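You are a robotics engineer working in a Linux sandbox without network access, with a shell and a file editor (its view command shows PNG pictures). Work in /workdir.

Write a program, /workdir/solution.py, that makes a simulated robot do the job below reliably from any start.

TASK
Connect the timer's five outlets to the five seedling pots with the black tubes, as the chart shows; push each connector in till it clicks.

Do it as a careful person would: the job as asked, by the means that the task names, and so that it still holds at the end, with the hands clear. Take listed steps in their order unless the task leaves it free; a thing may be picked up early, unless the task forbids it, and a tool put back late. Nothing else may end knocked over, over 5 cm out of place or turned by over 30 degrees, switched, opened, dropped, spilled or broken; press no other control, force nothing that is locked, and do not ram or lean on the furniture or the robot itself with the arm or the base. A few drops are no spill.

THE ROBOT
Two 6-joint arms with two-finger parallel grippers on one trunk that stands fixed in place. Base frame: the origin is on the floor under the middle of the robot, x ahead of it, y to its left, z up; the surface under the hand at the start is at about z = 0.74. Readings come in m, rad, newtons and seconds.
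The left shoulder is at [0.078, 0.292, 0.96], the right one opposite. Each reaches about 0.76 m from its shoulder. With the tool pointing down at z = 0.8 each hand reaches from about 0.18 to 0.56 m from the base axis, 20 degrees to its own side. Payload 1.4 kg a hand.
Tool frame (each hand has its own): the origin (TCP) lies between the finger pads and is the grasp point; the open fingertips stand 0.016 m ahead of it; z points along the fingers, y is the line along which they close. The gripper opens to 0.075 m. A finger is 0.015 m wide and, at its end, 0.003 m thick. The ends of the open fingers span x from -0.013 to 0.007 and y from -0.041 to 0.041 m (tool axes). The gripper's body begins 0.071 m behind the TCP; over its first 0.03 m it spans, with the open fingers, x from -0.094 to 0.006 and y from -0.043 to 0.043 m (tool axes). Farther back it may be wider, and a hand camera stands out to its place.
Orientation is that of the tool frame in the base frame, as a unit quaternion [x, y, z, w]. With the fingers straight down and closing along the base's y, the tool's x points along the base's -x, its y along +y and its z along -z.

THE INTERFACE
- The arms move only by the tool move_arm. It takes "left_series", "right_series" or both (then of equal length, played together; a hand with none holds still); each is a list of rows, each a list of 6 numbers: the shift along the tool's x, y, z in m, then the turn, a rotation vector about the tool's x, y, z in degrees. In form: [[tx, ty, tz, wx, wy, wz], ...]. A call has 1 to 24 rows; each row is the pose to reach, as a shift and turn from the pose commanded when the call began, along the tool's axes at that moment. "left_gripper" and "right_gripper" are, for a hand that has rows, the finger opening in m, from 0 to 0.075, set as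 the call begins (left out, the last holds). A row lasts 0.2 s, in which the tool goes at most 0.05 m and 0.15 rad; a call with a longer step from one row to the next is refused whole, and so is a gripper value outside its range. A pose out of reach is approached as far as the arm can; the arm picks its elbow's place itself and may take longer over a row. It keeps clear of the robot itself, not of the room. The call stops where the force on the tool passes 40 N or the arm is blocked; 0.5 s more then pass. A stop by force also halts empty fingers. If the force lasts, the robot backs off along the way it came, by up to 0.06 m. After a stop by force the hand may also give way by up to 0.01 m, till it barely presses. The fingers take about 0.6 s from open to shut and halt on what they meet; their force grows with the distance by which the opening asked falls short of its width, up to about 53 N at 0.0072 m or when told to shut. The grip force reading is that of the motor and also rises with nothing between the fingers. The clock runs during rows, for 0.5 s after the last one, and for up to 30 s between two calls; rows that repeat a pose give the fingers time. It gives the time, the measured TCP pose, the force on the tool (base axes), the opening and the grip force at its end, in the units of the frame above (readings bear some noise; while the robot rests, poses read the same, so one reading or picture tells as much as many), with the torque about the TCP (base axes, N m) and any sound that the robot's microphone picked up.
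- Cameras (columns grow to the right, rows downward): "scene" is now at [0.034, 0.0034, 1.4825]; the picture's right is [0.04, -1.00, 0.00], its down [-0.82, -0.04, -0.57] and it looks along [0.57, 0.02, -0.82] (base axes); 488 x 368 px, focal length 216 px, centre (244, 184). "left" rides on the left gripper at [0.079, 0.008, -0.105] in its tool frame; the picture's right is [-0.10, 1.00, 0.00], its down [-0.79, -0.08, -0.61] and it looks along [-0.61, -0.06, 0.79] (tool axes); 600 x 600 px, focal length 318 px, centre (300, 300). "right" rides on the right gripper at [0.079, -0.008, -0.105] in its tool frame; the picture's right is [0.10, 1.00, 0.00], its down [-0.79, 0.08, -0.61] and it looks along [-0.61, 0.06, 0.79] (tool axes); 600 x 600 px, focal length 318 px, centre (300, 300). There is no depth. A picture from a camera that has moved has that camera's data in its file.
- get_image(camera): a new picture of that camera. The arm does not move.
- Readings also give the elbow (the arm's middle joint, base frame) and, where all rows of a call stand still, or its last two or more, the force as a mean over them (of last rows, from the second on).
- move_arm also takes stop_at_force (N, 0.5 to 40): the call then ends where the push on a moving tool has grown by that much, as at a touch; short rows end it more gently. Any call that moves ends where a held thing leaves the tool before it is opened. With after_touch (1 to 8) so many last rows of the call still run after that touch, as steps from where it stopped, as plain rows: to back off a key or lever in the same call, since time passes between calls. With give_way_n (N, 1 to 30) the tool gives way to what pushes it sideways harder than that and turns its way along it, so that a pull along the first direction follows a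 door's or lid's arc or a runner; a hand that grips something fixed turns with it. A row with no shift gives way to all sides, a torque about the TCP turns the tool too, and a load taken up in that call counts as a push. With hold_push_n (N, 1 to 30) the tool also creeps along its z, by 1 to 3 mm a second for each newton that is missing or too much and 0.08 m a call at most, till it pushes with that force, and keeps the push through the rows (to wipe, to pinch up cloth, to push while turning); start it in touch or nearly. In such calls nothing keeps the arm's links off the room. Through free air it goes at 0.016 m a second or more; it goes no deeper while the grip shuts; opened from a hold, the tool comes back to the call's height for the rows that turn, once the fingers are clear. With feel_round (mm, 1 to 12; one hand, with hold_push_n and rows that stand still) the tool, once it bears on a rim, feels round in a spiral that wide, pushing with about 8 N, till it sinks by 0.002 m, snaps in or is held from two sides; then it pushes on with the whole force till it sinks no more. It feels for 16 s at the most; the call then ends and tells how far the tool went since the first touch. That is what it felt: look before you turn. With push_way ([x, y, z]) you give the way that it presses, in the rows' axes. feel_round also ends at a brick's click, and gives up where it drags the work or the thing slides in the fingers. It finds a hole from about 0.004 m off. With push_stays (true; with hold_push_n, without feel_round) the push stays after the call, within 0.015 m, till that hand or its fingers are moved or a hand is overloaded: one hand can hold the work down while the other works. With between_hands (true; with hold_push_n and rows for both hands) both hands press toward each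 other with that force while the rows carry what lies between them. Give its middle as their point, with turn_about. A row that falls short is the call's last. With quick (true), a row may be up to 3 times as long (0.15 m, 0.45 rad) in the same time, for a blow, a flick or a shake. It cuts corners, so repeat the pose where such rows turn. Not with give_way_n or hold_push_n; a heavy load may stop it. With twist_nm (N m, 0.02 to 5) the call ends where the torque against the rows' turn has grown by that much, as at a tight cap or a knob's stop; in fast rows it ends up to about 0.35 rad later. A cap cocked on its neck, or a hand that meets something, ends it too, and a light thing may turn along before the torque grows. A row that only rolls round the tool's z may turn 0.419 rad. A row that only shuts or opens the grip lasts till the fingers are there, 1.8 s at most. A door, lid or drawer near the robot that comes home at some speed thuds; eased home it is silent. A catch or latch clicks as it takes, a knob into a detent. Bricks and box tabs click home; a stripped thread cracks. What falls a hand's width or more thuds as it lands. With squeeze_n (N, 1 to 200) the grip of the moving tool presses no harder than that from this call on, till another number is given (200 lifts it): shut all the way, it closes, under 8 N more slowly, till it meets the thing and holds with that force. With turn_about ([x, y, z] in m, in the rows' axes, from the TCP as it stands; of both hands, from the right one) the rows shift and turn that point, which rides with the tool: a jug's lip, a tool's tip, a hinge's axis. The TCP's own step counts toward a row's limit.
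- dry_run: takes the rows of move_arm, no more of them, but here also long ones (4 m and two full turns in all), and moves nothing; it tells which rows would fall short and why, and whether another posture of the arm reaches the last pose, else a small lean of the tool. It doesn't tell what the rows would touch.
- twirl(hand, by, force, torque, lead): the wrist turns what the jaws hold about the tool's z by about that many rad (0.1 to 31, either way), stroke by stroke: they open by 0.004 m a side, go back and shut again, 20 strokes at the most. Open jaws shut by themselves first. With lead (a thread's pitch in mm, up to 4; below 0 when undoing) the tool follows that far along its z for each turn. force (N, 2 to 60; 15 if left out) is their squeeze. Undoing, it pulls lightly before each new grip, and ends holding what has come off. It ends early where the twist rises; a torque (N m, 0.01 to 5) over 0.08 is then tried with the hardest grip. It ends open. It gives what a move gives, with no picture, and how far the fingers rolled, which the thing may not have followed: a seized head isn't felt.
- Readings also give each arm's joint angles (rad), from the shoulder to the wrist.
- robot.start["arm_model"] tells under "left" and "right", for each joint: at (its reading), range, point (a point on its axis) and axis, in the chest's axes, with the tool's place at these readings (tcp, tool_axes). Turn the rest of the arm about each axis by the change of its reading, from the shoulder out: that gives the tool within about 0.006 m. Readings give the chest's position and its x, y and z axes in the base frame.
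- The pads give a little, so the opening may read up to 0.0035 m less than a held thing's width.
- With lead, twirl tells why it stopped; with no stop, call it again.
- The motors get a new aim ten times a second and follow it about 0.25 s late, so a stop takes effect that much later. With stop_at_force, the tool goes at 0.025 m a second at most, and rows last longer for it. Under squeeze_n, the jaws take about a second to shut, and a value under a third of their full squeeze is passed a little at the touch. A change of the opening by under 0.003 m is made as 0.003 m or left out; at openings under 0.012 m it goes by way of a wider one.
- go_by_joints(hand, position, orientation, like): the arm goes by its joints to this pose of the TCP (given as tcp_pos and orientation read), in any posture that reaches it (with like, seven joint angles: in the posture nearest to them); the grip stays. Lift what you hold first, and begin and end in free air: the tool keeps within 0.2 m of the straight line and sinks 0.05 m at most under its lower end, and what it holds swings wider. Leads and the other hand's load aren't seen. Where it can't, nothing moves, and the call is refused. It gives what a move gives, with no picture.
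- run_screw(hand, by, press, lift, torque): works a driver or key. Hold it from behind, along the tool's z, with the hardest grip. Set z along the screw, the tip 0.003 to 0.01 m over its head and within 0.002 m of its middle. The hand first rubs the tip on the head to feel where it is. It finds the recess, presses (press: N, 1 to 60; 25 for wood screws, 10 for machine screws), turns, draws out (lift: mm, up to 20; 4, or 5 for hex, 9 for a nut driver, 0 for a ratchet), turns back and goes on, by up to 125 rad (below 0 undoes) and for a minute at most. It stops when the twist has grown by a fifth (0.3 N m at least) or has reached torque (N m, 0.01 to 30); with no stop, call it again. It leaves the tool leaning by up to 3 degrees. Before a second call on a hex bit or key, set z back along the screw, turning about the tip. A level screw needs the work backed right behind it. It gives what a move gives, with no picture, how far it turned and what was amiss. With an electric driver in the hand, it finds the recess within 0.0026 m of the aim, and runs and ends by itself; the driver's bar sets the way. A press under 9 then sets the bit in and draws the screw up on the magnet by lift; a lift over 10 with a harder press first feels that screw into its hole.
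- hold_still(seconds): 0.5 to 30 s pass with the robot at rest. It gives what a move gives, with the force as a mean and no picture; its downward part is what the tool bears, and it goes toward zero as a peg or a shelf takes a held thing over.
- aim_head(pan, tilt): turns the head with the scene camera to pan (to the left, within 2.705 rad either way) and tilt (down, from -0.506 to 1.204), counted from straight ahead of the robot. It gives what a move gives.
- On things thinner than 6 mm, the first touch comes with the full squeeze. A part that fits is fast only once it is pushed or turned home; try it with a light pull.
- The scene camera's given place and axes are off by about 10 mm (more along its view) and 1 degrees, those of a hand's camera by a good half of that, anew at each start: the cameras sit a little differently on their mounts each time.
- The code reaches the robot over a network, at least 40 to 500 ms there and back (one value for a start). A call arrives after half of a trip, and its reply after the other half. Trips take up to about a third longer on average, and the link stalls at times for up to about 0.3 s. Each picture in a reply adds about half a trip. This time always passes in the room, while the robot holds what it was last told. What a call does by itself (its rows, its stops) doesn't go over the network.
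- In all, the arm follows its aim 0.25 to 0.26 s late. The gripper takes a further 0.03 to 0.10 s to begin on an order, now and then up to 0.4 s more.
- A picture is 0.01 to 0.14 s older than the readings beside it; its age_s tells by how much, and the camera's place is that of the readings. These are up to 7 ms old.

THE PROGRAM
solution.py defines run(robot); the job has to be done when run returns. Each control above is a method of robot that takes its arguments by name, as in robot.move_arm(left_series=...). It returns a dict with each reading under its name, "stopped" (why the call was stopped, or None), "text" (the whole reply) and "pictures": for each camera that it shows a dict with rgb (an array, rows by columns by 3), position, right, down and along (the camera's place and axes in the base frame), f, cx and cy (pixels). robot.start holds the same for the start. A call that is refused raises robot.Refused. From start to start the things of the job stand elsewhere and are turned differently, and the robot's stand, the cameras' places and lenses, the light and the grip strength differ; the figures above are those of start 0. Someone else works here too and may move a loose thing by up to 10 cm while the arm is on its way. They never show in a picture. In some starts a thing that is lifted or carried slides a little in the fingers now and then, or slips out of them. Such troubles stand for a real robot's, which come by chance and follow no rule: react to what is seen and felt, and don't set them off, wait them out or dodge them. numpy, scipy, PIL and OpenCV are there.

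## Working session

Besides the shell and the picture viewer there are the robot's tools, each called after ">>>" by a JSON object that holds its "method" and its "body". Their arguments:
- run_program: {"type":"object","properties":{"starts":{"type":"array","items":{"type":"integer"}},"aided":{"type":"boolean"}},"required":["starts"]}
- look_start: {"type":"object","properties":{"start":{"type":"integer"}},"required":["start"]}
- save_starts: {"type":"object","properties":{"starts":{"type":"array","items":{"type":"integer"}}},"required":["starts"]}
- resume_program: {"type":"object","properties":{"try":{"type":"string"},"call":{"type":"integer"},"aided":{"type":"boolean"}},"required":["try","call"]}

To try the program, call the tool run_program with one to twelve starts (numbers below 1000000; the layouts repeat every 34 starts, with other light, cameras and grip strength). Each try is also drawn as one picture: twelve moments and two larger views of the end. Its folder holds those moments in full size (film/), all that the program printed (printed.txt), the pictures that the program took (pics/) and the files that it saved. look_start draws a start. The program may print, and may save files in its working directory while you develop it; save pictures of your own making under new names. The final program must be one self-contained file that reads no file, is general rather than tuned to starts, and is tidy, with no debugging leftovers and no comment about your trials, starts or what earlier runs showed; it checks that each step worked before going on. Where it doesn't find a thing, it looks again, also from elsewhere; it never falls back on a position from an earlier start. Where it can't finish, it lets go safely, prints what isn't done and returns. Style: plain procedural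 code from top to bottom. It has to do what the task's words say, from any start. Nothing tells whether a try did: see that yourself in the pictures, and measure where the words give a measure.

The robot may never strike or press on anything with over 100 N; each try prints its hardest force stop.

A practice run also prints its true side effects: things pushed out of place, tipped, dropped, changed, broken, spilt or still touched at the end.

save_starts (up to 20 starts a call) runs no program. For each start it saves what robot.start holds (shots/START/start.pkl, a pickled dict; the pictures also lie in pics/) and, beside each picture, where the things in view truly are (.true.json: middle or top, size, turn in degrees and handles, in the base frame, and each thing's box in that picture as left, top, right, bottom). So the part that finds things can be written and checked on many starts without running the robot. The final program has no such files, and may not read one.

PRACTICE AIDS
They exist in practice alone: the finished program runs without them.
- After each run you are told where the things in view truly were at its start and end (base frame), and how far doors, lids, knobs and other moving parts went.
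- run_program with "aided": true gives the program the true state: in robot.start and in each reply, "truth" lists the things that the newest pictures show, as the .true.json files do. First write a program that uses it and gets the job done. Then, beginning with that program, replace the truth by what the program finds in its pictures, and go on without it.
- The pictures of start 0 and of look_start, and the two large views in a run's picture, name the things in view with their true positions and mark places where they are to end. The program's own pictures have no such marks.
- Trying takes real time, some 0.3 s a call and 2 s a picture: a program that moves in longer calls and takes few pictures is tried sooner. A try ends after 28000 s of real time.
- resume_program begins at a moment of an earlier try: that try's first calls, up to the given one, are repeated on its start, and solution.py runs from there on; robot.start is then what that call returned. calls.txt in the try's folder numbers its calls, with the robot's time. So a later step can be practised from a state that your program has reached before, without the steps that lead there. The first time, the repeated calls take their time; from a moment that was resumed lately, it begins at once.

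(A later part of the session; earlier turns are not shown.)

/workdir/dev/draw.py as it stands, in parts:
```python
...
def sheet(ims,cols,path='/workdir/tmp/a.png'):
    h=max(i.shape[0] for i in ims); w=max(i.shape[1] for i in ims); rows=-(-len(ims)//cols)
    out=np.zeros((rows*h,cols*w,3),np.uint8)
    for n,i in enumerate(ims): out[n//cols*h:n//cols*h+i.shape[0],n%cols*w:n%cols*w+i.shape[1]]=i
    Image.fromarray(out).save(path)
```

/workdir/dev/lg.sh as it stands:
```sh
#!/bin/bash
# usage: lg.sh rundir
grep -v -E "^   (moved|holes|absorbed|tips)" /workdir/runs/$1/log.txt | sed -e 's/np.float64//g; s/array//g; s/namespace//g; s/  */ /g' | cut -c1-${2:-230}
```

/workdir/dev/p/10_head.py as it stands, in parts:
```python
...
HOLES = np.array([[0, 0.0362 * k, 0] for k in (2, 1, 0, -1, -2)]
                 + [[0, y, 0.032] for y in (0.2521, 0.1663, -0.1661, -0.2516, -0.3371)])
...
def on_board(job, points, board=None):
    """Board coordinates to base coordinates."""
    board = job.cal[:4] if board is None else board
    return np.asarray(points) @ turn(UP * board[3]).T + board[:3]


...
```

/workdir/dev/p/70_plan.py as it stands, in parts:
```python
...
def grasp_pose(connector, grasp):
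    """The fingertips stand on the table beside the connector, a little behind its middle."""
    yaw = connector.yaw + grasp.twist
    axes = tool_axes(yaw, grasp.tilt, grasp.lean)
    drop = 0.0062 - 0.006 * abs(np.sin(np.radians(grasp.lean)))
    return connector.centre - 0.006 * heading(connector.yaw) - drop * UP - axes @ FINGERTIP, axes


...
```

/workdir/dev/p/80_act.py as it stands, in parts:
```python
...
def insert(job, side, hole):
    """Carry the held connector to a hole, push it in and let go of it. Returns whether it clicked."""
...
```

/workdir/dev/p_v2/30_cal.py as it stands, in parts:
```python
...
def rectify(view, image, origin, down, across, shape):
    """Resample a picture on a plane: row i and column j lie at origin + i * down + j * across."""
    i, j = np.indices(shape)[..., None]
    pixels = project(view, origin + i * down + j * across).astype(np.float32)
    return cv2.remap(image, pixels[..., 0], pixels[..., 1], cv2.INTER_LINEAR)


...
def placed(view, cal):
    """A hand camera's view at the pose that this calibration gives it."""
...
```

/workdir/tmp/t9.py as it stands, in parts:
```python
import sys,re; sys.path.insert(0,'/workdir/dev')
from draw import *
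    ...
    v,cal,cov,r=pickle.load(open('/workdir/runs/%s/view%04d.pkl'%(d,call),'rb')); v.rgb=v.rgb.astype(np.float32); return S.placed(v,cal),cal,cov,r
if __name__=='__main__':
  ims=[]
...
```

```bash
cd /workdir && dev/lg.sh 019_start0 170 | head -190
```

```text
board score 0.64665663 0.53 0.07999999999999996
HANDS ['l', 'lr', 'lr', 'lr', 'lr', 'l', 'l', 'lr', 'r', 'r'] [0.4983 0.0947 0.7752 0.0098]
 seated {}
SURVEY 10 t 43.7 plugged set() ['(-166 215 3 y90 c0.26)', '(-125 -185 0 y-88 c0.06)', '(-121 321 1 y92 c0.09)', '(-151 222 2 y101 c0.10)', '(-96 -280 0 y-85 c0.05)', '(-2
PICK (-60 245 0 y95 c0.08) left 0 36.0 0 call 28
 hover ('(-57 245 -0 y94 c0.08)', ([ 2.6, -0.2, -0.8]), (0.58)) call 30
 grip 0.0126 at [ 0.2 -0.1 0.6]
 held ahead -0.2 aside -0.2 above -1.0 score 0.62 call 38
 tug [-96.5 284.2 54.6] [('(-30 -199 -0 y-80 c0.05)', (0.495))] 5
PICK (-30 -199 -0 y-80 c0.05) right 15 36.0 10 call 42
 hover ('(-29 -199 -0 y-78 c0.35)', ([ 0.1, -0.8, -0. ]), (0.68)) call 44
 grip 0.012 at [-0.7 1.4 0.8]
 held ahead 0.7 aside -0.2 above -1.8 score 0.6 call 52
 JOINED gap 501.3 [3.3, -6.2, 0.5] [1.3, 5.7, -0.5]
INSERT left 0 t 84.6 call 55
 held ahead -0.2 aside 0.0 above -0.8 score 0.6 call 58
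 held ahead -0.2 aside 0.0 above -1.2 score 0.61 call 60
 touch [-0.2 5.1 3.4] middle 2.0
 stroke 2.0 -4.4 -> [1.7 3.1 0.9] depth 1.9
 stroke 2.0 4.6 -> [-0.3 1.3 2.9] depth 0.0
 push 7 [ 1.5 1.6 -0.5] 0.0126 True
 call 67 t 104.8 ['heard: snap']
 push 16 [ 9.8 0.1 -0.3] snap 0.0126 True
INSERT right 7 t 109.0 call 70
 held ahead 0.7 aside -0.2 above -1.2 score 0.69 call 73
 held ahead 0.7 aside -0.6 above -1.8 score 0.67 call 75
 touch [ 0.4 -1.3 3.6] middle -2.0
 stroke -2.0 -4.6 -> [ 0.3 -1.6 -1.6] depth 0.0
 stroke -2.0 4.4 -> [ 0.7 -2.4 1.8] depth 0.4
 stroke -0.3 -4.6 -> [ 0. -2.1 -2.3] depth 0.0
 stroke 1.4 4.4 -> [ 0.6 -1.9 1.4] depth 0.6
 stroke -1.2 -4.6 -> [-0.1 -1.2 -2.6] depth 0.0
 stroke -2.8 4.4 -> [ 0.6 -2.5 1.8] depth 0.7
 stroke -4.2 -4.6 -> [ 0.3 -2.8 -2.3] depth 0.4
 stroke -5.8 4.4 -> [ 0.6 -3.9 3.8] depth 0.7
 held ahead 0.7 aside -0.4 above -2.2 score 0.67 call 90
 touch [-0.4 -1.7 2.2] middle -2.0
 stroke -2.0 -4.4 -> [ 1. -1.6 1.4] depth 1.4
 stroke -2.0 4.6 -> [ 1.2 -1.4 3.3] depth 1.6
 push 7 [ 0.9 -0.7 -0.8] 0.0109 True
 call 97 t 150.1 ['heard: snap']
 push 16 [ 7.8 -0.1 -0.4] snap 0.0109 True
 seated {0: [np.float32(0.99), np.float32(1.0)], 7: [np.float32(0.97), np.float32(1.0)]}
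SURVEY 8 t 157.2 plugged {0, 7} ['(-166 215 3 y90 c0.26)', '(-122 321 1 y92 c0.09)', '(-126 -185 1 y-87 c0.06)', '(-151 222 1 y100 c0.10)', '(-96 -281 0 y-86 c0.05)', '(-
PICK (-96 -281 0 y-86 c0.05) right 15 36.0 0 call 103
 hover ('(-95 -280 -0 y-85 c0.04)', ([ 1.4, 0.7, -0.7]), (0.63)) call 105
 grip 0.012 at [ 1.5 -0.4 -1.3]
 held ahead -1.5 aside 0.6 above 0.8 score 0.6 call 113
 tug [-136. -319.2 54.5] [('(-141 167 0 y93 c0.25)', (0.494))] 4
PICK (-141 167 0 y93 c0.25) left -15 36.0 0 call 117
 hover ('(-140 166 -0 y91 c0.55)', ([ 0.7, -1.1, -0.9]), (0.62)) call 119
 grip 0.0129 at [0.4 0.1 2.5]
 held ahead -0.4 aside -2.4 above -3.4 score 0.61 call 127
 JOINED gap 502.5 [1.6, -7.0, -1.4] [0.6, 6.9, -1.2]
INSERT right 3 t 197.3 call 130
 held ahead -1.5 aside 0.4 above 0.6 score 0.65 call 133
 held ahead -1.5 aside 0.0 above 0.6 score 0.64 call 135
 touch [-0.1 -2. 3. ] middle -2.0
 stroke -2.0 -4.5 -> [ 1.8 -3.4 -0.2] depth 1.9
 stroke -2.0 4.5 -> [ 0.6 -3.2 2.4] depth 0.7
 stroke -0.3 -4.5 -> [ 1.4 -2.8 0. ] depth 1.5
 push 7 [ 1.3 -0.7 1. ] 0.0118 True
 call 143 t 218.7 ['heard: snap']
 push 16 [ 8.6 -0.7 1.5] snap 0.0115 True
 lay down at (-80 180 -1 y91 c0.00)
 seated {0: [np.float32(0.99), np.float32(0.99)], 3: [np.float32(0.99), np.float32(0.97)], 7: [np.float32(0.97), np.float32(1.0)]}
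SURVEY 7 t 234.3 plugged {0, 3, 7} ['(-166 215 2 y89 c0.34)', '(-217 169 0 y78 c0.06)', '(-210 -335 -1 y-88 c0.05)', '(-173 -293 -1 y-89 c0.12)', '(-153 -94 0 y-58 c0.23)
 follow (-80 180 -1 y91 c0.00) [((0.055), '(-59 200 -1 y27 c0.10)'), ((0.094), '(-166 215 2 y89 c0.34)'), ((0.142), '(-217 169 0 y78 c0.06)')]
PICK (-59 200 -1 y27 c0.10) left 0 36.0 0 call 153
 hover ('(-61 199 1 y28 c0.14)', ([-2.3, -1. , 2. ]), (0.74)) call 155
 grip 0.0126 at [ 6.8 -3.6 -0.1]
 held ahead -6.8 aside -0.6 above -0.6 score 0.63 call 163
 lay down at (-80 270 -1 y28 c0.00)
 seated {0: [np.float32(0.99), np.float32(0.99)], 3: [np.float32(0.99), np.float32(0.98)], 7: [np.float32(0.99), np.float32(1.0)]}
SURVEY 7 t 257.3 plugged {0, 3, 7} ['(-155 -96 2 y-60 c0.31)', '(-110 381 -0 y75 c0.09)', '(-173 -293 0 y-89 c0.11)', '(-217 169 0 y79 c0.07)', '(-210 -335 -0 y-88 c0.06)
 follow (-80 270 -1 y28 c0.00) [((0.006), '(-82 270 -1 y40 c0.08)'), ((0.126), '(-165 215 1 y90 c0.41)'), ((0.134), '(-110 381 -0 y75 c0.09)')]
PICK (-82 270 -1 y40 c0.08) left 0 36.0 0 call 169
 hover ('(-82 271 0 y40 c0.28)', ([-0.6, 0.6, 1. ]), (0.68)) call 171
 grip 0.0126 at [-0.5 0.9 -0.6]
 held ahead 0.5 aside -0.2 above 3.0 score 0.63 call 179
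INSERT left 6 t 271.6 call 179
 held ahead 0.5 aside 0.2 above 3.4 score 0.59 call 182
 lay down at (-80 330 -1 y60 c0.00)
 seated {0: [np.float32(0.99), np.float32(1.0)], 3: [np.float32(0.99), np.float32(0.96)], 7: [np.float32(1.0), np.float32(1.0)]}
SURVEY 7 t 287.6 plugged {0, 3, 7} ['(-165 215 1 y89 c0.32)', '(-156 -98 1 y-70 c0.27)', '(-217 170 1 y79 c0.07)', '(-106 393 1 y73 c0.09)', '(-210 -335 -0 y-88 c0.05)', 
 follow (-80 330 -1 y60 c0.00) [((0.002), '(-81 329 0 y60 c0.09)'), ((0.073), '(-106 393 1 y73 c0.09)'), ((0.154), '(-165 215 1 y89 c0.32)')]
PICK (-81 329 0 y60 c0.09) left 0 36.0 0 call 188
 hover ('(-81 330 1 y60 c0.13)', ([-0.6, 0.8, 0.4]), (0.69)) call 190
 grip 0.0123 at [ 1.6 0.6 -0.3]
 held ahead -1.6 aside -0.4 above 2.4 score 0.63 call 198
INSERT left 6 t 302.8 call 198
 held ahead -1.6 aside 0.0 above 3.0 score 0.6 call 201
 held ahead -1.6 aside -0.6 above 3.2 score 0.63 call 203
 lay down at (-120 330 -1 y60 c0.00)
 seated {0: [np.float32(0.99), np.float32(1.0)], 3: [np.float32(1.0), np.float32(0.97)], 7: [np.float32(0.97), np.float32(1.0)]}
SURVEY 7 t 321.0 plugged {0, 3, 7} ['(-165 215 2 y90 c0.31)', '(-173 -293 1 y-89 c0.12)', '(-210 -335 -0 y-88 c0.06)', '(-220 170 -0 y81 c0.07)', '(-102 394 1 y74 c0.11)'
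 follow (-120 330 -1 y60 c0.00) [((0.005), '(-116 328 1 y60 c0.15)'), ((0.072), '(-102 394 1 y74 c0.11)'), ((0.136), '(-165 215 2 y90 c0.31)')]
PICK (-116 328 1 y60 c0.15) left 0 36.0 0 call 209
 hover ('(-117 330 2 y61 c0.19)', ([-1.1, 2.3, 0.9]), (0.69)) call 211
 grip 0.012 at [ 0.1 1.7 -2.5]
 held ahead -0.1 aside -1.0 above 3.4 score 0.65 call 219
 lay down at (-80 300 -1 y61 c0.00)
 seated {0: [np.float32(0.99), np.float32(1.0)], 3: [np.float32(1.0), np.float32(0.97)], 7: [np.float32(0.99), np.float32(1.0)]}
SURVEY 7 t 345.7 plugged {0, 3, 7} ['(-173 -293 -0 y-90 c0.10)', '(-220 170 -1 y81 c0.06)', '(-210 -335 -0 y-88 c0.06)', '(-102 394 0 y73 c0.10)', '(-79 302 -1 y47 c0.07)
 follow (-80 300 -1 y61 c0.00) [((0.007), '(-79 302 -1 y47 c0.07)'), ((0.102), '(-102 394 0 y73 c0.10)'), ((0.132), '(-164 214 -1 y89 c0.46)')]
PICK (-79 302 -1 y47 c0.07) left 0 36.0 0 call 225
 hover ('(-79 303 -1 y47 c0.28)', ([0.5, 1. , 0. ]), (0.69)) call 227
 grip 0.0126 at [-0.7 0.5 0.3]
 held ahead 0.7 aside 0.0 above -2.6 score 0.63 call 235
INSERT left 6 t 360.4 call 235
 held ahead 0.7 aside 0.0 above -2.8 score 0.65 call 238
 held ahead 0.7 aside -0.4 above -2.4 score 0.65 call 240
 touch [1.9 0.7 5.4] middle 1.3
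 stroke 1.3 -5.1 -> [ 2.7 2.4 -0.2] depth 0.8
 stroke 1.3 3.9 -> [2.3 1.8 2.2] depth 0.4
 stroke 3.0 -5.1 -> [ 4.4 2. -0. ] depth 2.5
 push 7 [ 0.9 -0.2 1.3] 0.0123 True
 call 248 t 382.1 ['heard: snap']
 push 16 [ 8.2 -0.1 1.5] snap 0.0123 True
 seated {0: [np.float32(0.99), np.float32(1.0)], 3: [np.float32(0.99), np.float32(0.98)], 6: [np.float32(0.98), np.float32(1.0)], 7: [np.float32(0.97), np.float32(1.0)]}
SURVEY 6 t 388.6 plugged {0, 3, 6, 7} ['(-166 215 2 y90 c0.32)', '(-210 -335 -0 y-88 c0.05)', '(-173 -293 0 y-89 c0.11)', '(-220 170 -0 y81 c0.07)', '(-103 393 1 y74 c0.1
PICK (-103 393 1 y74 c0.10) left 0 36.0 0 call 254
 hover ('(-103 397 -1 y75 c0.22)', ([ 0.2, 4.1, -1.1]), (0.74)) call 256
 grip 0.0109 at [0.7 0.4 0.6]
 held ahead -0.7 aside -0.2 above -1.2 score 0.65 call 264
 tug [-135. 437.7 54.4] [('(-172 -56 0 y-84 c0.28)', (0.502))] 3
PICK (-172 -56 0 y-84 c0.28) right 30 36.0 -10 call 268
 hover ('(-173 -55 1 y-81 c0.47)', ([-1.2, 0.6, 0.7]), (0.66)) call 270
 grip 0.0123 at [-1.9 1.4 -0.9]
 held ahead 1.9 aside 2.4 above 1.4 score 0.51 call 278
 JOINED gap 500.6 [1.3, -6.0, -0.3] [0.6, 7.3, -0.8]
INSERT left 2 t 429.0 call 281
 held ahead -0.7 aside -0.4 above -0.8 score 0.64 call 284
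 held ahead -0.7 aside 0.2 above -0.8 score 0.64 call 286
 touch [3.8 3.1 4.2] middle 2.0
 stroke 2.0 -5.6 -> [ 4.2 3.6 -2.2] depth 0.3
 stroke 2.0 3.4 -> [4.1 3.1 1.4] depth 0.3
 stroke 3.7 -5.6 -> [ 5.9 3.1 -1.1] depth 2.1
 stroke 5.4 3.4 -> [6.4 3.5 1.1] depth 2.6
 push 7 [ 0.7 0.2 -1. ] 0.0109 True
 call 295 t 452.7 ['heard: snap']
 push 16 [ 6.9 -1.9 -0.3] snap 0.0109 True
 lay down at (-120 -60 -1 y-60 c0.00)
 seated {0: [np.float32(0.99), np.float32(1.0)], 2: [np.float32(0.98), np.float32(0.98)], 3: [np.float32(0.99), np.float32(0.98)], 6: [np.float32(0.97), np.float32(1.0)],
SURVEY 5 t 470.1 plugged {0, 2, 3, 6, 7} ['(-210 -335 -0 y-88 c0.06)', '(-226 43 1 y108 c0.23)', '(-220 170 -0 y82 c0.07)', '(-94 -440 0 y-89 c0.65)', '(-59 -167 -1 y-5 c
 follow (-120 -60 -1 y-60 c0.00) [((0.145), '(-59 -167 -1 y-5 c0.15)'), ((0.215), '(-226 43 1 y108 c0.23)'), ((0.301), '(-210 -335 -0 y-88 c0.06)')]
PICK (-59 -167 -1 y-5 c0.15) right 0 36.0 0 call 305
 hover ('(-61 -165 1 y-5 c0.45)', ([-2.3, 2.1, 1.4]), (0.79)) call 307
 grip 0.0126 at [ 2.4 1.9 -1.9]
 held ahead -2.4 aside 0.4 above 3.6 score 0.62 call 315
 lay down at (-80 -120 -1 y-5 c0.00)
 seated {0: [np.float32(0.99), np.float32(1.0)], 2: [np.float32(0.98), np.float32(0.98)], 3: [np.float32(1.0), np.float32(0.94)], 6: [np.float32(0.98), np.float32(0.99)],
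SURVEY 5 t 493.2 plugged {0, 2, 3, 6, 7} ['(-220 170 -0 y82 c0.06)', '(-210 -335 -0 y-88 c0.06)', '(-225 43 1 y108 c0.22)', '(-94 -440 -1 y-89 c0.64)', '(-63 -145 -1 y5 c
 follow (-80 -120 -1 y-5 c0.00) [((0.034), '(-63 -145 -1 y5 c0.14)'), ((0.264), '(-225 43 1 y108 c0.22)'), ((0.284), '(-210 -335 -0 y-88 c0.06)')]
PICK (-63 -145 -1 y5 c0.14) right 0 36.0 0 call 321
 hover ('(-64 -145 0 y4 c0.15)', ([-0.4, -0.3, 0.6]), (0.77)) call 323
 grip 0.0126 at [ 2.8 0.1 -2. ]
 held ahead -2.8 aside 0.0 above 4.0 score 0.65 call 331
 lay down at (-80 -90 -1 y4 c0.00)
 seated {0: [np.float32(0.99), np.float32(1.0)], 2: [np.float32(0.98), np.float32(0.97)], 3: [np.float32(1.0), np.float32(0.94)], 6: [np.float32(0.98), np.float32(1.0)], 
SURVEY 5 t 516.2 plugged {0, 2, 3, 6, 7} ['(-210 -335 -0 y-87 c0.06)', '(-220 171 -0 y82 c0.07)', '(-226 43 1 y108 c0.21)', '(-94 -440 -0 y-89 c0.64)', '(-76 -95 -1 y25 c
 follow (-80 -90 -1 y4 c0.00) [((0.015), '(-76 -95 -1 y25 c0.07)'), ((0.239), '(-226 43 1 y108 c0.21)'), ((0.315), '(-210 -335 -0 y-87 c0.06)')]
PICK (-76 -95 -1 y25 c0.07) right 0 36.0 0 call 337
 hover ('(-76 -95 -0 y25 c0.14)', ([0.4, 0.1, 0.4]), (0.79)) call 339
 grip 0.0126 at [-1.4 -0.9 -1.1]
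 held ahead 1.4 aside 0.2 above 3.6 score 0.66 call 347
 lay down at (-80 -60 -1 y25 c0.00)
 seated {0: [np.float32(0.95), np.float32(1.0)], 2: [np.float32(0.99), np.float32(0.97)], 3: [np.float32(1.0), np.float32(0.97)], 6: [np.float32(0.98), np.float32(1.0)], 
SURVEY 5 t 539.1 plugged {0, 2, 3, 6, 7} ['(-210 -335 -0 y-87 c0.06)', '(-220 171 -0 y82 c0.07)', '(-225 44 1 y107 c0.25)', '(-94 -440 -1 y-88 c0.66)', '(-75 -67 -1 y37 c
 follow (-80 -60 -1 y25 c0.00) [((0.013), '(-75 -67 -1 y37 c0.06)'), ((0.211), '(-225 44 1 y107 c0.25)'), ((0.293), '(-220 171 -0 y82 c0.07)')]
PICK (-75 -67 -1 y37 c0.06) right 0 36.0 0 call 353
 hover ('(-74 -67 -0 y37 c0.23)', ([0.8, 0.1, 0.1]), (0.78)) call 355
 grip 0.0126 at [ 0.9 -0.4 -1.3]
 held ahead -0.9 aside -0.2 above 4.2 score 0.67 call 363
 lay down at (-80 -30 -1 y30 c0.00)
 seated {0: [np.float32(0.99), np.float32(1.0)], 2: [np.float32(0.99), np.float32(0.98)], 3: [np.float32(1.0), np.float32(0.93)], 6: [np.float32(0.98), np.float32(1.0)], 
SURVEY 5 t 562.5 plugged {0, 2, 3, 6, 7} ['(-210 -335 -0 y-87 c0.06)', '(-220 171 0 y82 c0.07)', '(-225 44 1 y108 c0.24)', '(-94 -439 0 y-88 c0.64)', '(-82 -32 1 y71 c0.2
 follow (-80 -30 -1 y30 c0.00) [((0.02), '(-82 -32 1 y71 c0.26)'), ((0.194), '(-225 44 1 y108 c0.24)'), ((0.266), '(-220 171 0 y82 c0.07)')]
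PICK (-82 -32 1 y71 c0.26) right 0 36.0 0 call 369
 hover ('(-82 -23 -1 y56 c0.43)', ([ 0.1, 8.8, -1.4]), (0.5)) call 371
 hover ('(-82 -25 -1 y56 c0.43)', ([ 0.4, -1.6, 0. ]), (0.56)) call 373
 grip 0.0126 at [ 1.3 -0.1 0.8]
 held ahead -1.3 aside -0.4 above -1.0 score 0.68 call 381
INSERT right 8 t 581.0 call 381
 held ahead -1.3 aside 0.0 above -0.0 score 0.73 call 384
 held ahead -1.3 aside 0.0 above -0.0 score 0.7 call 386
 touch [ 5.6 -0.7 6. ] middle -2.0
 stroke -2.0 -6.2 -> [ 5.9 -0.8 -4.2] depth 0.3
 stroke -2.0 2.8 -> [ 6.4 -1.7 -0.4] depth 0.8
 stroke -0.3 -6.2 -> [ 5.8 -0.7 -5.1] depth 0.2
```

```bash
cd /workdir && cat tmp/t9.py | head -30; cat > tmp/h1.py <<'EOF'
import sys; sys.path.insert(0,'/workdir/dev')
from draw import *
def load(d,call):
    v,cal,cov,rd=pickle.load(open(f'/workdir/runs/{d}/view{call:04d}.pkl','rb'))
    v.rgb=v.rgb.astype(np.float32); return S.placed(v,cal),rd
def held_img(v,ahead=0):
    position, axes = S.grasp_pose(NS(centre=np.zeros(3), yaw=0.0), NS(twist=0, tilt=S.TILT, lean=0))
    centre = ahead * S.FORWARD - position
    c=v.tcp + v.tool @ (centre @ axes); A=v.tool@axes.T
    step=0.0001
    im=S.rectify(v,v.rgb,c+A@[0.0,0.014,0.018],-step*A[:,2],-step*A[:,1],(380,280))
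    return np.clip(im*1.2,0,255).astype(np.uint8)
if __name__=='__main__':
    ims=[]
    for a in sys.argv[2:]:
        v,rd=load(sys.argv[1],int(a)); im=np.ascontiguousarray(held_img(v))
        for z in (0,): cv2.line(im,(0,180),(30,180),(0,255,255),1)
        cv2.putText(im,'%s %.4f'%(a,v.opening),(2,14),0,0.5,(0,255,255)); ims.append(im)
    sheet(ims,5)
EOF
python3 tmp/h1.py 019_start0 38 58 127 179 182 219 235 331 363 381
```

```text
import sys,re; sys.path.insert(0,'/workdir/dev')
from draw import *
def load(d,call):
    v,cal,cov,r=pickle.load(open('/workdir/runs/%s/view%04d.pkl'%(d,call),'rb')); v.rgb=v.rgb.astype(np.float32); return S.placed(v,cal),cal,cov,r
if __name__=='__main__':
  ims=[]
  for d in ('016_start0','016_start2','016_start23'):
    calls=[int(x) for x in re.findall(r'held .* call (\d+)',open('runs/%s/log.txt'%d).read())]
    for c in calls[:4]:
        v,cal,cov,r=load(d,c); h=S.usual_hold(); S.classify(v,0.55)
        f=S.fit_connector(v,v.tcp+v.tool@h.centre,v.tool@h.axes,[0.002, 0.0007, 0.002, 0.05, 0.03],30.)
        ims.append(outline(v,[f],around(v,f.centre,36),5,30))
  sheet(ims,4)
```

View /workdir/tmp/a.png

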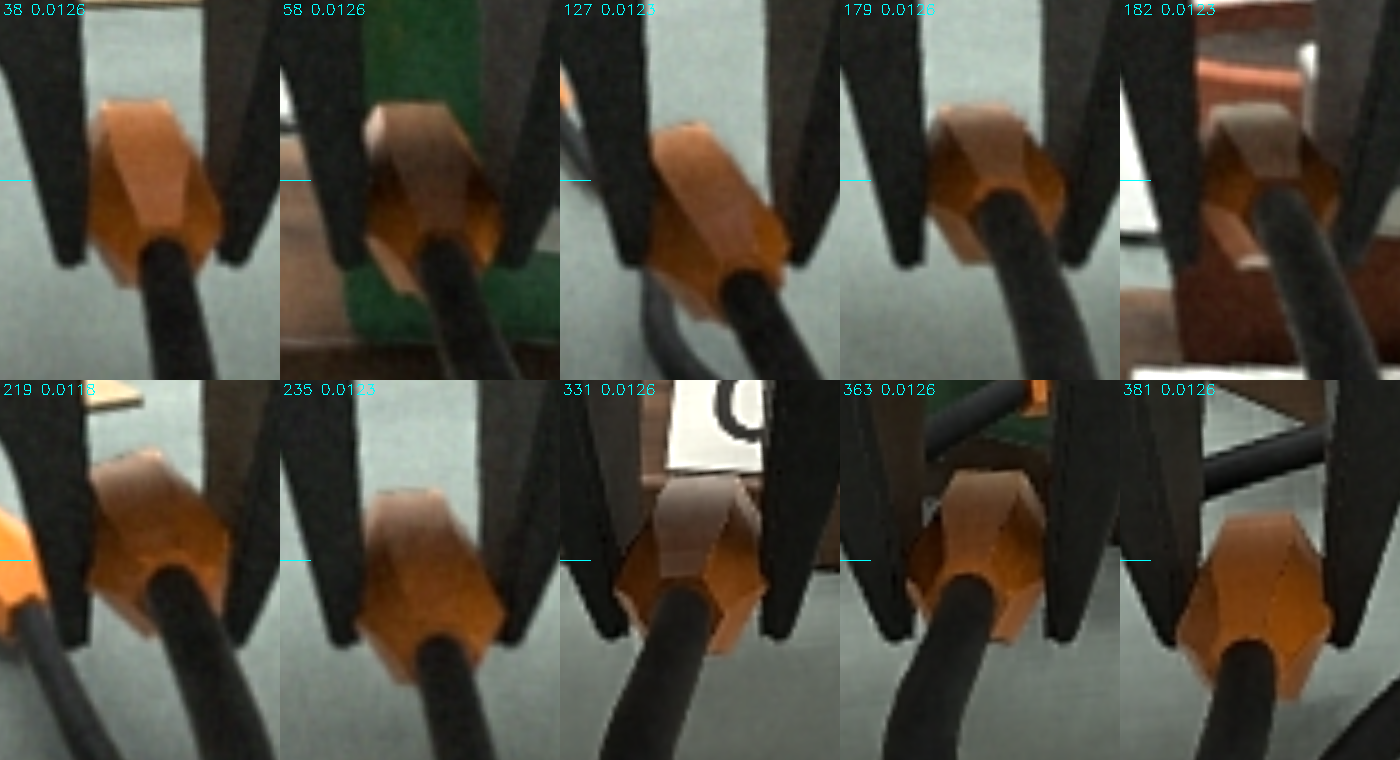

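```bash
cd /workdir && grep -E "holes|INSERT" runs/019_start0/log.txt | grep -A2 INSERT | head -24 | cut -c1-100; echo; grep -E "holes|INSERT" runs/018_start0/log.txt | grep -A2 INSERT | head -12 | cut -c1-100; echo; dev/lg.sh 019_start0 150 | grep -E "call [0-9]+ t " | grep -v snap; echo; dev/lg.sh 019_start1 150 | grep -v -E "seated|hover|follow|stroke|snap'" | head -120
```

```text
INSERT left 0 t 84.6 call 55
   holes left call 58 [1, 2, 3, 4, 5, 6] of 8 dots
   holes left call 60 [0, 2, 3, 4, 6] of 10 dots
INSERT right 7 t 109.0 call 70
   holes right call 73 [2, 3, 4, 8, 9] of 13 dots
   holes right call 75 [1, 2, 3, 4, 7, 8] of 12 dots
--
INSERT right 3 t 197.3 call 130
   holes right call 133 [1, 2, 4] of 10 dots
   holes right call 135 [1, 3, 4, 6] of 10 dots
--
INSERT left 6 t 271.6 call 179
   holes left call 182 [1, 2, 5] of 10 dots
   holes left call 187 [1, 2, 4, 5, 6] of 16 dots
--
INSERT left 6 t 302.8 call 198
   holes left call 201 [1, 2, 5] of 11 dots
   holes left call 203 [1, 2, 5, 6] of 9 dots
--
INSERT left 6 t 360.4 call 235
   holes left call 238 [1, 2, 5] of 10 dots
   holes left call 240 [1, 2, 5, 6] of 7 dots
--
INSERT left 2 t 429.0 call 281

INSERT right 3
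   holes right call 43 [0, 1, 2, 4, 7] of 15 dots
   holes right call 45 [0, 1, 3, 4, 6, 7] of 8 dots
--
INSERT left 6
   holes left call 153 [0, 1, 2, 5] of 7 dots
   holes left call 155 [0, 1, 2, 5, 6] of 9 dots
--
INSERT left 0
   holes left call 193 [1, 2, 4, 5] of 10 dots
   holes left call 195 [0, 2, 4] of 10 dots
--

 call 459 t 713.1 ['stopped in row 6 (right hand): the force on the tool passed its limit at 40 N (the readings are from after the stop); the commande
 call 515 t 812.7 ['stopped in row 3 (right hand): the force on the tool passed its limit at 40 N (the readings are from after the stop); the commande

board score 0.74365336 0.518 0.039999999999999925
HANDS ['lr', 'lr', 'lr', 'lr', 'lr', 'l', 'l', 'lr', 'r', 'r'] [0.5167 0.0416 0.7754 0.0015]
SURVEY 10 t 43.4 plugged set() ['(-156 183 0 y90 c0.08)', '(-112 -276 5 y112 c0.35)', '(-230 217 -0 y98 c0.05)', '(-93 -293 1 y-95 c0.12)', '(-190 123
PICK (-37 211 1 y86 c0.06) left 0 36.0 -10 call 28
 grip 0.0122 at [ 0.4 -0.1 0.8]
 held ahead -0.4 aside -0.6 above -2.0 score 0.66 call 38
 tug [-86.3 252.7 54.9] [('(-88 -234 1 y-89 c0.09)', (0.494))] 6
PICK (-88 -234 1 y-89 c0.09) right 0 36.0 0 call 42
 grip 0.0125 at [ 0.5 4.7 -0.8]
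 held ahead -0.5 aside -1.4 above -1.0 score 0.6 call 52
 JOINED gap 500.0 [0.9, -7.2, 0.2] [2.6, 6.3, -1.4]
INSERT left 0 t 82.6 call 55
 held ahead -0.4 aside -0.6 above -0.4 score 0.64 call 58
 held ahead -0.4 aside 0.2 above -1.2 score 0.62 call 60
 touch [-1.1 5.2 -1.4] middle 2.0
 push 7 [ 0.1 -0.4 -0. ] 0.0119 True
 push 16 [ 0.9 -0.7 -1.7] 0.0109 True
 push 20 [ 1.1 -0.7 -4.1] 0.0109 True
 call 71 t 112.5 ['stopped in row 11 (left hand): the arm was blocked; the commanded pose is now the measured one']
 push 25 [-14. 3. -9.] 0.0109 False
 held ahead -0.4 aside 0.2 above -4.0 score 0.65 call 75
 touch [ 1.8 0.6 -0.3] middle 2.0
 push 7 [ 0.8 0.1 -0.2] 0.0109 True
 push 16 [ 5.8 -0.3 0.5] snap 0.0109 True
INSERT right 7 t 132.4 call 85
 held ahead -0.5 aside -0.8 above -1.6 score 0.67 call 88
 held ahead -0.5 aside -0.6 above -1.4 score 0.69 call 90
 held ahead -0.5 aside -0.6 above -1.6 score 0.69 call 92
 touch [-0.4 -3.8 2.2] middle -2.0
 push 7 [ 2.5 -0.8 -1. ] 0.0125 True
 push 16 [10.1 -0.8 -1. ] snap 0.0125 True
SURVEY 8 t 162.3 plugged {0, 7} ['(-156 184 1 y90 c0.07)', '(-189 124 1 y89 c0.07)', '(-230 217 1 y98 c0.05)', '(-111 -275 1 y-73 c0.11)', '(-191 -321
PICK (-111 -275 1 y-73 c0.11) right 0 36.0 0 call 107
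 grip 0.0125 at [-0.7 3.3 -0.5]
 held ahead 0.7 aside -0.8 above -2.0 score 0.64 call 117
 tug [-139.5 -310.8 54.8] [('(-225 170 1 y99 c0.07)', (0.496))] 4
PICK (-225 170 1 y99 c0.07) left -30 36.0 0 call 121
 grip 0.0122 at [-1.8 -0.7 0.4]
 held ahead 1.8 aside -2.0 above -1.8 score 0.65 call 131
 JOINED gap 498.9 [0.4, -6.5, -0.9] [0.7, 6.6, -1.2]
INSERT right 3 t 202.0 call 134
 held ahead 0.7 aside -0.6 above -1.8 score 0.66 call 137
 held ahead 0.7 aside 0.0 above -1.4 score 0.65 call 139
 touch [ 1.7 -5.3 3.2] middle -2.0
 push 7 [ 2.7 -0.2 0.2] 0.0125 True
 push 16 [10.1 -0.3 0.5] snap 0.0125 True
INSERT left 6 t 226.1 call 149
 held ahead 1.8 aside -1.0 above -1.0 score 0.59 call 153
 touch [ 6.6 1.2 15.2] middle 1.9
 push 7 [ 0.2 -0.2 1.2] 0.0122 True
 push 16 [ 0.5 -0.1 0.9] 0.0122 True
 call 161 t 247.8 ['stopped in row 10 (left hand): the arm was blocked; the commanded pose is now the measured one']
 push 20 [-7.3 -0.5 0.1] 0.0119 False
 held ahead 1.8 aside -0.8 above -2.2 score 0.61 call 165
 touch [-2. 6.3 -3.1] middle 1.9
 push 7 [ 0.2 0.3 -0.4] 0.0119 True
 push 16 [ 1.4 1. -4.7] 0.0109 True
 call 173 t 267.3 ['stopped in row 10 (left hand): the arm was blocked; the commanded pose is now the measured one']
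 push 20 [ -9.7 3.1 -10. ] 0.0109 False
 held ahead 1.8 aside -0.4 above -4.6 score 0.64 call 177
 lay down at (-160 240 -0 y97 c0.00)
SURVEY 7 t 282.4 plugged {0, 3, 7} ['(-186 121 2 y77 c0.24)', '(-128 232 0 y41 c0.06)', '(-191 -320 1 y-102 c0.20)', '(-172 -381 0 y-81 c0.08)', '(-34
PICK (-128 232 0 y41 c0.06) left 0 36.0 0 call 183
 grip 0.0125 at [ 2. -3. -0.2]
 held ahead -2.0 aside -0.2 above 2.4 score 0.62 call 193
INSERT left 6 t 296.7 call 193
 held ahead -2.0 aside -0.2 above 2.4 score 0.62 call 196
 touch [10.2 2.2 18. ] middle 1.9
 held ahead -2.0 aside -0.2 above 2.4 score 0.65 call 204
 touch [3. 2.8 6.6] middle 1.9
 push 7 [0.2 0.2 0.5] 0.0125 True
 push 16 [ 1.3 0.3 -0.2] 0.0125 True
 call 212 t 329.7 ['stopped in row 10 (left hand): the arm was blocked; the commanded pose is now the measured one']
 push 20 [-0.4 -0.5 -0.7] 0.0125 False
 held ahead -2.0 aside -0.4 above 2.2 score 0.63 call 216
 touch [0.6 4.1 3.4] middle 1.9
 push 7 [ 2.5 2.4 -0.7] 0.0125 True
 push 16 [ 8.6 2.7 -1.6] 0.0125 True
 push 20 [ 8.8 3.1 -1.6] 0.0125 True
 call 230 t 362.7 ['stopped in row 11 (left hand): the arm was blocked; the commanded pose is now the measured one']
 push 25 [-10.1 3.8 -11.7] 0.0125 False
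 held ahead -2.0 aside -0.4 above 2.4 score 0.64 call 234
 touch [10.6 1.2 17.8] middle 1.9
 push 7 [-0. -0.3 1. ] 0.0125 True
 push 16 [50.7 -0.9 45. ] 0.0125 True
 lay down at (-80 210 -0 y41 c0.00)
SURVEY 7 t 396.3 plugged {0, 3, 7} ['(-180 183 1 y101 c0.08)', '(-182 125 2 y87 c0.33)', '(-192 -320 1 y-102 c0.22)', '(-172 -381 -0 y-79 c0.08)', '(-
PICK (-42 200 -0 y10 c0.07) left 0 36.0 0 call 249
 call 252 t 404.5 ['stopped in row 4 (left hand): the force on the tool passed its limit at 40 N (the readings are from after the stop); the commanded
 call 254 t 407.2 ['stopped in row 3 (left hand): the force on the tool passed its limit at 46 N (the readings are from after the stop); the commanded
 call 255 t 408.9 ['stopped in row 4 (left hand): the force on the tool passed its limit at 45 N (the readings are from after the stop); the commanded
 call 256 t 410.6 ['stopped in row 4 (left hand): the force on the tool passed its limit at 49 N (the readings are from after the stop); the commanded
 grip 0.0 at [ 33.9 -14.7 69.9]
SURVEY 7 t 417.6 plugged {0, 3, 7} ['(-180 183 1 y100 c0.09)', '(-192 -320 2 y-102 c0.20)', '(-181 124 1 y87 c0.30)', '(-172 -381 -0 y-80 c0.08)', '(-
PICK (-43 200 0 y9 c0.08) left -15 36.0 0 call 262
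 grip 0.0125 at [ 1.8 -0.9 -0.2]
 held ahead -1.8 aside -0.4 above -1.6 score 0.63 call 272
INSERT left 6 t 432.1 call 272
 held ahead -1.8 aside -0.4 above -1.4 score 0.67 call 275
 held ahead -1.8 aside -0.4 above -1.4 score 0.68 call 277
 touch [1.5 2.4 2.7] middle 1.9
 push 7 [ 2.5 0.2 -0.4] 0.0125 True
 push 16 [9.2 0. 0.2] snap 0.0125 True
SURVEY 6 t 456.6 plugged {0, 3, 6, 7} ['(-182 183 0 y101 c0.08)', '(-192 -320 1 y-101 c0.20)', '(-172 -381 -0 y-80 c0.08)', '(-25 -385 1 y-89 c0.10)',
PICK (-34 122 1 y91 c0.08) left 180 36.0 14 call 290
SURVEY 6 t 471.3 plugged {0, 3, 6, 7} ['(-182 183 0 y101 c0.09)', '(-192 -320 1 y-101 c0.19)', '(-172 -381 -0 y-80 c0.09)', '(-34 122 0 y91 c0.07)', '
PICK (-172 -381 -0 y-80 c0.09) right 0 36.0 0 call 297
 grip 0.0125 at [-0.2 1.2 -0.1]
 held ahead 0.2 aside 0.0 above -2.0 score 0.63 call 307
 tug [-171.6 -422.8 54.7] [('(-191 64 1 y82 c0.22)', (0.494))] 3
PICK (-191 64 1 y82 c0.22) left -30 36.0 0 call 311
 grip 0.0109 at [1.9 0. 3.2]
 held ahead -1.9 aside -0.4 above -2.2 score 0.66 call 321
 JOINED gap 500.0 [0.0, -7.0, 0.6] [2.0, 5.8, -0.5]
INSERT left 2 t 509.1 call 324
 held ahead -1.9 aside -0.6 above -2.0 score 0.62 call 327
 touch [-4.7 5.4 -3.8] middle 2.0
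 push 7 [0.4 0.4 0.7] 0.0109 True
 push 16 [ 0.9 0.9 -1.8] 0.0109 True
 push 20 [ 0.3 1.2 -4.3] 0.0109 True
```

```bash
cd /workdir && for s in 1 2 16; do dev/lg.sh 019_start$s 150 | grep -E "INSERT|touch|stroke|push" | sed -e 's/ middle.*//; s/ stroke [-0-9.]* [-0-9.]* ->//; s/ depth.*//; s/ True//; s/ call.*//; s/\[ /[/; s/ \]/]/' | tr '\n' ' ' | sed -e 's/INSERT/\nINS/g; s/touch/\n   T/g; s/push/P/g; s/  */ /g'; done | cut -c1-330
```

```text
INS left 0 t 82.6 
 T [-1.1 5.2 -1.4] [-1.8 3.2 -3.6] [-1.3 2.6 -0.4] [-1.4 2.6 -1.1] [-1. 4.5 0.6] P 7 [0.1 -0.4 -0.] 0.0119 P 16 [0.9 -0.7 -1.7] 0.0109 P 20 [1.1 -0.7 -4.1] 0.0109 P 25 [-14. 3. -9.] 0.0109 False 
 T [1.8 0.6 -0.3] [3. 0.4 -0.7] [3.2 0.3 0.3] P 7 [0.8 0.1 -0.2] 0.0109 P 16 [5.8 -0.3 0.5] snap 0.0109 
INS right 7 t 132.4 
 T [-0.4 -3.8 2.2] [-0.7 -2.2 -3.] [-0.4 -1.9 0.6] [-0.1 0.3 -0.4] [-0.1 0.4 2.1] P 7 [2.5 -0.8 -1.] 0.0125 P 16 [10.1 -0.8 -1.] snap 0.0125 
INS right 3 t 202.0 
 T [1.7 -5.3 3.2] [3.3 -1.9 1.] [1.4 -1.7 1.8] P 7 [2.7 -0.2 0.2] 0.0125 P 16 [10.1 -0.3 0.5] snap 0.0125 
INS left 6 t 226.1 
 T [6.6 1.2 15.2] [6.8 1.3 13.8] [6.8 1.1 14.1] P 7 [0.2 -0.2 1.2] 0.0122 P 16 [0.5 -0.1 0.9] 0.0122 P 20 [-7.3 -0.5 0.1] 0.0119 False 
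 T [-2. 6.3 -3.1] [-1.8 5.6 -4.9] [-2. 5.6 -4.1] P 7 [0.2 0.3 -0.4] 0.0119 P 16 [1.4 1. -4.7] 0.0109 P 20 [-9.7 3.1 -10.] 0.0109 False 
INS left 6 t 296.7 
 T [10.2 2.2 18.] [47.4 -5.1 28.5] 
 T [3. 2.8 6.6] [5.3 2.7 5.8] [5.6 2.7 6.4] P 7 [0.2 0.2 0.5] 0.0125 P 16 [1.3 0.3 -0.2] 0.0125 P 20 [-0.4 -0.5 -0.7] 0.0125 False 
 T [0.6 4.1 3.4] [0.7 3.9 -5.] [0.5 4.1 -0.4] [0.5 4.1 -3.5] [0.9 5.2 0.2] [0.4 5.3 -5.1] [0.9 2.2 -5.3] [1.2 1.7 -6.] P 7 [2.5 2.4 -0.7] 0.0125 P 16 [8.6 2.7 -1.6] 0.0125 P 20 [8.8 3.1 -1.6] 0.0125 P 25 [-10.1 3.8 -11.7] 0.0125 False 
 T [10.6 1.2 17.8] [11.4 2.8 17.2] [11.4 2.6 17.4] P 7 [-0. -0.3 1.] 0.0125 P 16 [50.7 -0.9 45.] 0.0125 
INS left 6 t 432.1 
 T [1.5 2.4 2.7] [3.8 1.9 -0.1] [2.1 2.3 0.8] P 7 [2.5 0.2 -0.4] 0.0125 P 16 [9.2 0. 0.2] snap 0.0125 
INS left 2 t 509.1 
 T [-4.7 5.4 -3.8] [-5.3 4.9 -6.] [-4.9 4.9 -4.3] P 7 [0.4 0.4 0.7] 0.0109 P 16 [0.9 0.9 -1.8] 0.0109 P 20 [0.3 1.2 -4.3] 0.0109 P 25 [-17. 7.7 -7.9] 0.0109 False 
 T [-2.4 1.7 -0.2] [-2.7 1.8 -6.6] [-2.4 1.8 -4.1] [-2.3 1.8 -4.7] P 7 [-0.3 -0.4 -0.1] 0.0109 P 16 [-0. -0.3 -2.7] 0.0109 P 20 [-0. -0.2 -3.] 0.0109 P 25 [-18.2 6.7 -8.7] 0.0109 False 
 T [-3.8 1.2 10.9] [-4. 1. 8.7] [-3.9 0.5 9.4] P 7 [0. 0.1 -0.2] 0.0109 P 16 [0.1 -0. 0.3] 0.0109 P 20 [0. 0.4 0.] 0.0109 P 25 [-15.7 8.8 -8.6] 0.0109 False 
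INS right 8 t 584.8 
 T [1.8 -4.2 3.4] [2. -4.9 -3.1] [2.2 -5.3 2.3] [1.9 -4.1 -2.] [1.9 -2.6 0.] [2. -4.3 -3.8] [2.2 -3.9 0.7] [2.3 -6.5 -4.7] [2.1 -10.3 2.4] 
 T [2.2 -4.4 3.5] [2.1 -3.7 -3.6] [2.3 -2.9 0.9] [2.2 -4.4 -3.4] [1.8 -1.2 -0.5] [2.2 -4.3 -2.7] P 7 [0.5 -0.4 1.1] 0.0125 P 16 [0.5 -0.7 -1.] 0.0125 P 20 [0.3 -1.6 -4.6] 0.0125 P 25 [-27.9 -6.1 -15.4] 0.0125 False 
 T [44.2 1.6 30.9] [71.6 -0.8 28.1] 
INS left 2 t 719.5 
 T [-0.4 10.9 4.6] [-0.9 8.9 -0.1] [-0.9 10. 2.7] [-1. 9.6 -0.2] P 7 [0.9 0.9 0.3] 0.0125 P 16 [0.8 1.4 0.6] 0.0125 P 20 [0.6 2.5 1.4] 0.0125 P 25 [-13.1 10.6 -5.4] 0.0125 False 
INS right 8 t 751.3 
 T [49.8 -1.1 32.4] [75.1 -1. 27.7] 
INS left 2 t 837.1 
INS right 8 t 842.0 
 T [42.9 2.4 35.8] [70.1 -1.2 31.1] 
 T [41.5 4.9 36.5] [76.8 9.5 56.] 
 T [41.5 6.2 37.5] [77. 10.9 55.8] 
INS left 0 t 75.6 
 T [-3.4 1.3 1.] [-3.8 1.2 -1.1] [-3.8 2. 0.9] P 7 [0.4 -0.3 0.2] 0.0114 P 16 [0.4 0.1 -0.1] 0.0114 P 20 [0.5 -0.1 -0.5] 0.0112 P 25 [0.3 -0.2 -1.2] 0.0112 
INS right 7 t 106.2 
 T [0.8 -2.5 2.] [1.4 -2.5 1.1] [1.4 -1.6 2.3] P 7 [0.5 -0.4 -0.1] 0.0125 P 16 [8. -0.8 -0.3] snap 0.0125 
INS left 0 t 149.7 
 T [1.9 2.7 1.6] [3.6 2.4 0.4] [4.2 2.7 1.4] P 7 [0.5 0.1 -0.3] 0.0109 P 16 [7.6 -0. -0.] snap 0.0109 
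INS right 3 t 298.7 
 T [0.1 -2.7 1.3] [1.6 -2.4 1.] [1.7 -2.5 2.3] P 7 [0.8 0. -0.3] 0.0125 P 16 [8.3 -0.2 -0.4] snap 0.0125 
INS left 6 t 320.3 
 T [-1.4 3.6 1.2] [-1.7 3.4 -1.9] [-1.6 3.4 0.2] [-1.5 3.3 -2.4] P 7 [0.4 -0.1 0.5] 0.0122 P 16 [0.1 -0.4 -0.3] 0.0122 P 20 [0.4 -0.4 -1.1] 0.0122 P 25 [-16.5 8.9 -9.9] 0.0122 False 
 T [34.3 -6. 27.1] [69.3 -5.8 37.7] 
INS left 6 t 390.0 
 T [29.9 -9.1 26.1] [67.8 -9.1 21.6] 
INS right 6 t 459.9 
 T [3.8 -2.7 2.3] [4. -2.4 1.8] [4.2 -2.2 2.1] P 7 [1.8 -1.1 0.1] 0.0125 P 16 [7.6 -0.6 0.6] snap 0.0125 
INS right 8 t 622.6 
 T [1.4 0.8 1.5] [3.1 0.2 -0.6] [1.9 0.6 1.] P 7 [1.6 -0.2 -0.6] 0.0125 P 16 [9. -1.3 -0.7] snap 0.0125 
INS right 2 t 671.7 
INS right 2 t 704.3 
INS right 2 t 734.3 
 T [2.3 -4.2 3.9] [2.4 -3.3 -2.1] [2.9 -3.5 -0.8] [1.9 -2.1 -3.2] P 7 [1.1 -0.9 0.2] 0.0117 P 16 [1. -1.1 -2.5] 0.0117 P 20 [1.4 -1.2 -5.7] 0.0117 
INS right 2 t 876.8 
 T [4.9 -5.4 3.9] [4.6 -3.8 -2.3] [5. -3.4 -1.2] [4.5 -1.6 -4.6] [4.8 -1.5 -2.9] [4.4 -0.3 -4.6] P 7 [1.1 -1. 0.4] 0.0112 P 16 [0.9 -0.7 -5.2] 0.0112 
INS left 0 t 153.8 
 T [1.3 1.8 2.3] [1.1 1.6 -3.1] [1.6 1.8 -0.2] [1.4 2.5 -3.2] P 7 [0.3 -0.2 0.4] 0.0126 P 16 [0.6 -0.7 -2.2] 0.0126 P 20 [0.2 -0.9 -4.7] 0.0126 P 25 [-18.4 3.4 -8.6] 0.0126 False 
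 T [4.2 0.7 0.8] [6.3 0.8 -0.3] [6.7 0.8 1.3] P 7 [0.2 0.1 -0.7] 0.0126 P 16 [5.1 -0.2 -0.] snap 0.0126 
INS right 7 t 207.8 
 T [-0.7 -2.3 0.] [0.4 -2.3 -1.2] [0.5 -2.3 1.] P 7 [1.5 0.1 -0.8] 0.0126 P 16 [8.1 0.6 0.1] snap 0.0126 
INS right 3 t 283.8 
 T [3.4 -3.8 3.5] [3.8 -3. 0.1] [4.3 -3.2 2.5] [4.9 -2.9 0.6] P 7 [1.5 -1.7 0.7] 0.0126 P 16 [9. -0.8 2.] snap 0.0126 
INS left 6 t 313.0 
 T [36.8 -1.9 30.5] [65.5 1. 27.7] 
 T [36.1 -0.1 31.2] [67.1 -1. 38.] 
 T [34. -1.4 30.1] [72. 1.2 54.] 
 T [33.1 -1.6 31.3] [71.5 1.4 54.2] 
INS left 6 t 423.2 
 T [35.9 -1.6 32.6] [62.6 -0.2 32.3] 
 T [34.2 -0.9 32.2] [69.7 -3.1 46.9] 
 T [32.4 0.3 31.8] [68.5 0.1 54.3] 
 T [33.9 0.1 33.6] [69.1 0.9 52.2] 
INS left 6 t 531.2 
 T [32. 0.3 31.] [64.3 4.2 42.] 
INS left 6 t 582.1 
 T [5.7 1.8 15.1] [6.5 2.2 13.1] [6.4 2.4 13.7] P 7 [0.2 -0.6 1.3] 0.0107 P 16 [0.3 -1.9 2.7] 0.0107 P 20 [-5.7 -0.6 0.6] 0.0107 False 
 T [-0.6 3.1 1.5] [1.6 3.1 0.4] [1.6 2.1 2.4] P 7 [0.3 -0.9 -0.4] 0.0107 P 16 [5.8 0.7 -0.1] snap 0.0107 
INS right 8 t 738.5 
 T [-0.1 -2.5 2.9] [2. -1.9 0.1] [0.3 -2.3 2.1] P 7 [2. 0.5 -0.3] 0.0126 P 16 [9.5 0.7 0.2] snap 0.0126 
INS left 2 t 822.0 
 T [2.1 8.7 2.8] [1.9 8.6 -6.6] [2.1 8.7 -2.9] [2. 9.6 -8.6] [2.5 9.9 -5.4] [2.1 9.8 -7.9] [2. 9.5 -2.8] [1.7 9.8 -7.9] [1.9 9.1 -3.6] 
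 T [2.1 7.3 3.2] [1.8 7.2 -5.8] [2.2 7. -1.3] [2. 7.1 -5.2] [2.6 9.4 -1.7] [2. 9.1 -6.2] [2.1 8.6 -3.5] [2.1 7.6 -7.4] [2.3 7.5 -3.8] 
 T [2.1 4.5 4.] 
```

```bash
cd /workdir && cat > tmp/h2.py <<'EOF'
import sys; sys.path.insert(0,'/workdir/tmp')
from t9 import *
ims=[]
for d,c,h in (('019_start1',139,3),('019_start1',277,6),('019_start1',90,7),('019_start1',20,7)):
    v,cal,cov,r=load(d,c); job=NS(cal=cal)
    step=0.0001
    im=S.rectify(v,v.rgb,S.on_board(job,S.HOLES[h]+[0,0.017,0.017]),-step*S.UP,-step*S.LEFT,(400,340))
    im=np.ascontiguousarray(np.clip(im,0,255).astype(np.uint8))
    for k in range(0,400,50): cv2.line(im,(0,k+20),(10,k+20),(0,255,255),1)
    ims.append(im)
sheet(ims,4)
EOF
python3 tmp/h2.py
```

```text
(no output)
```

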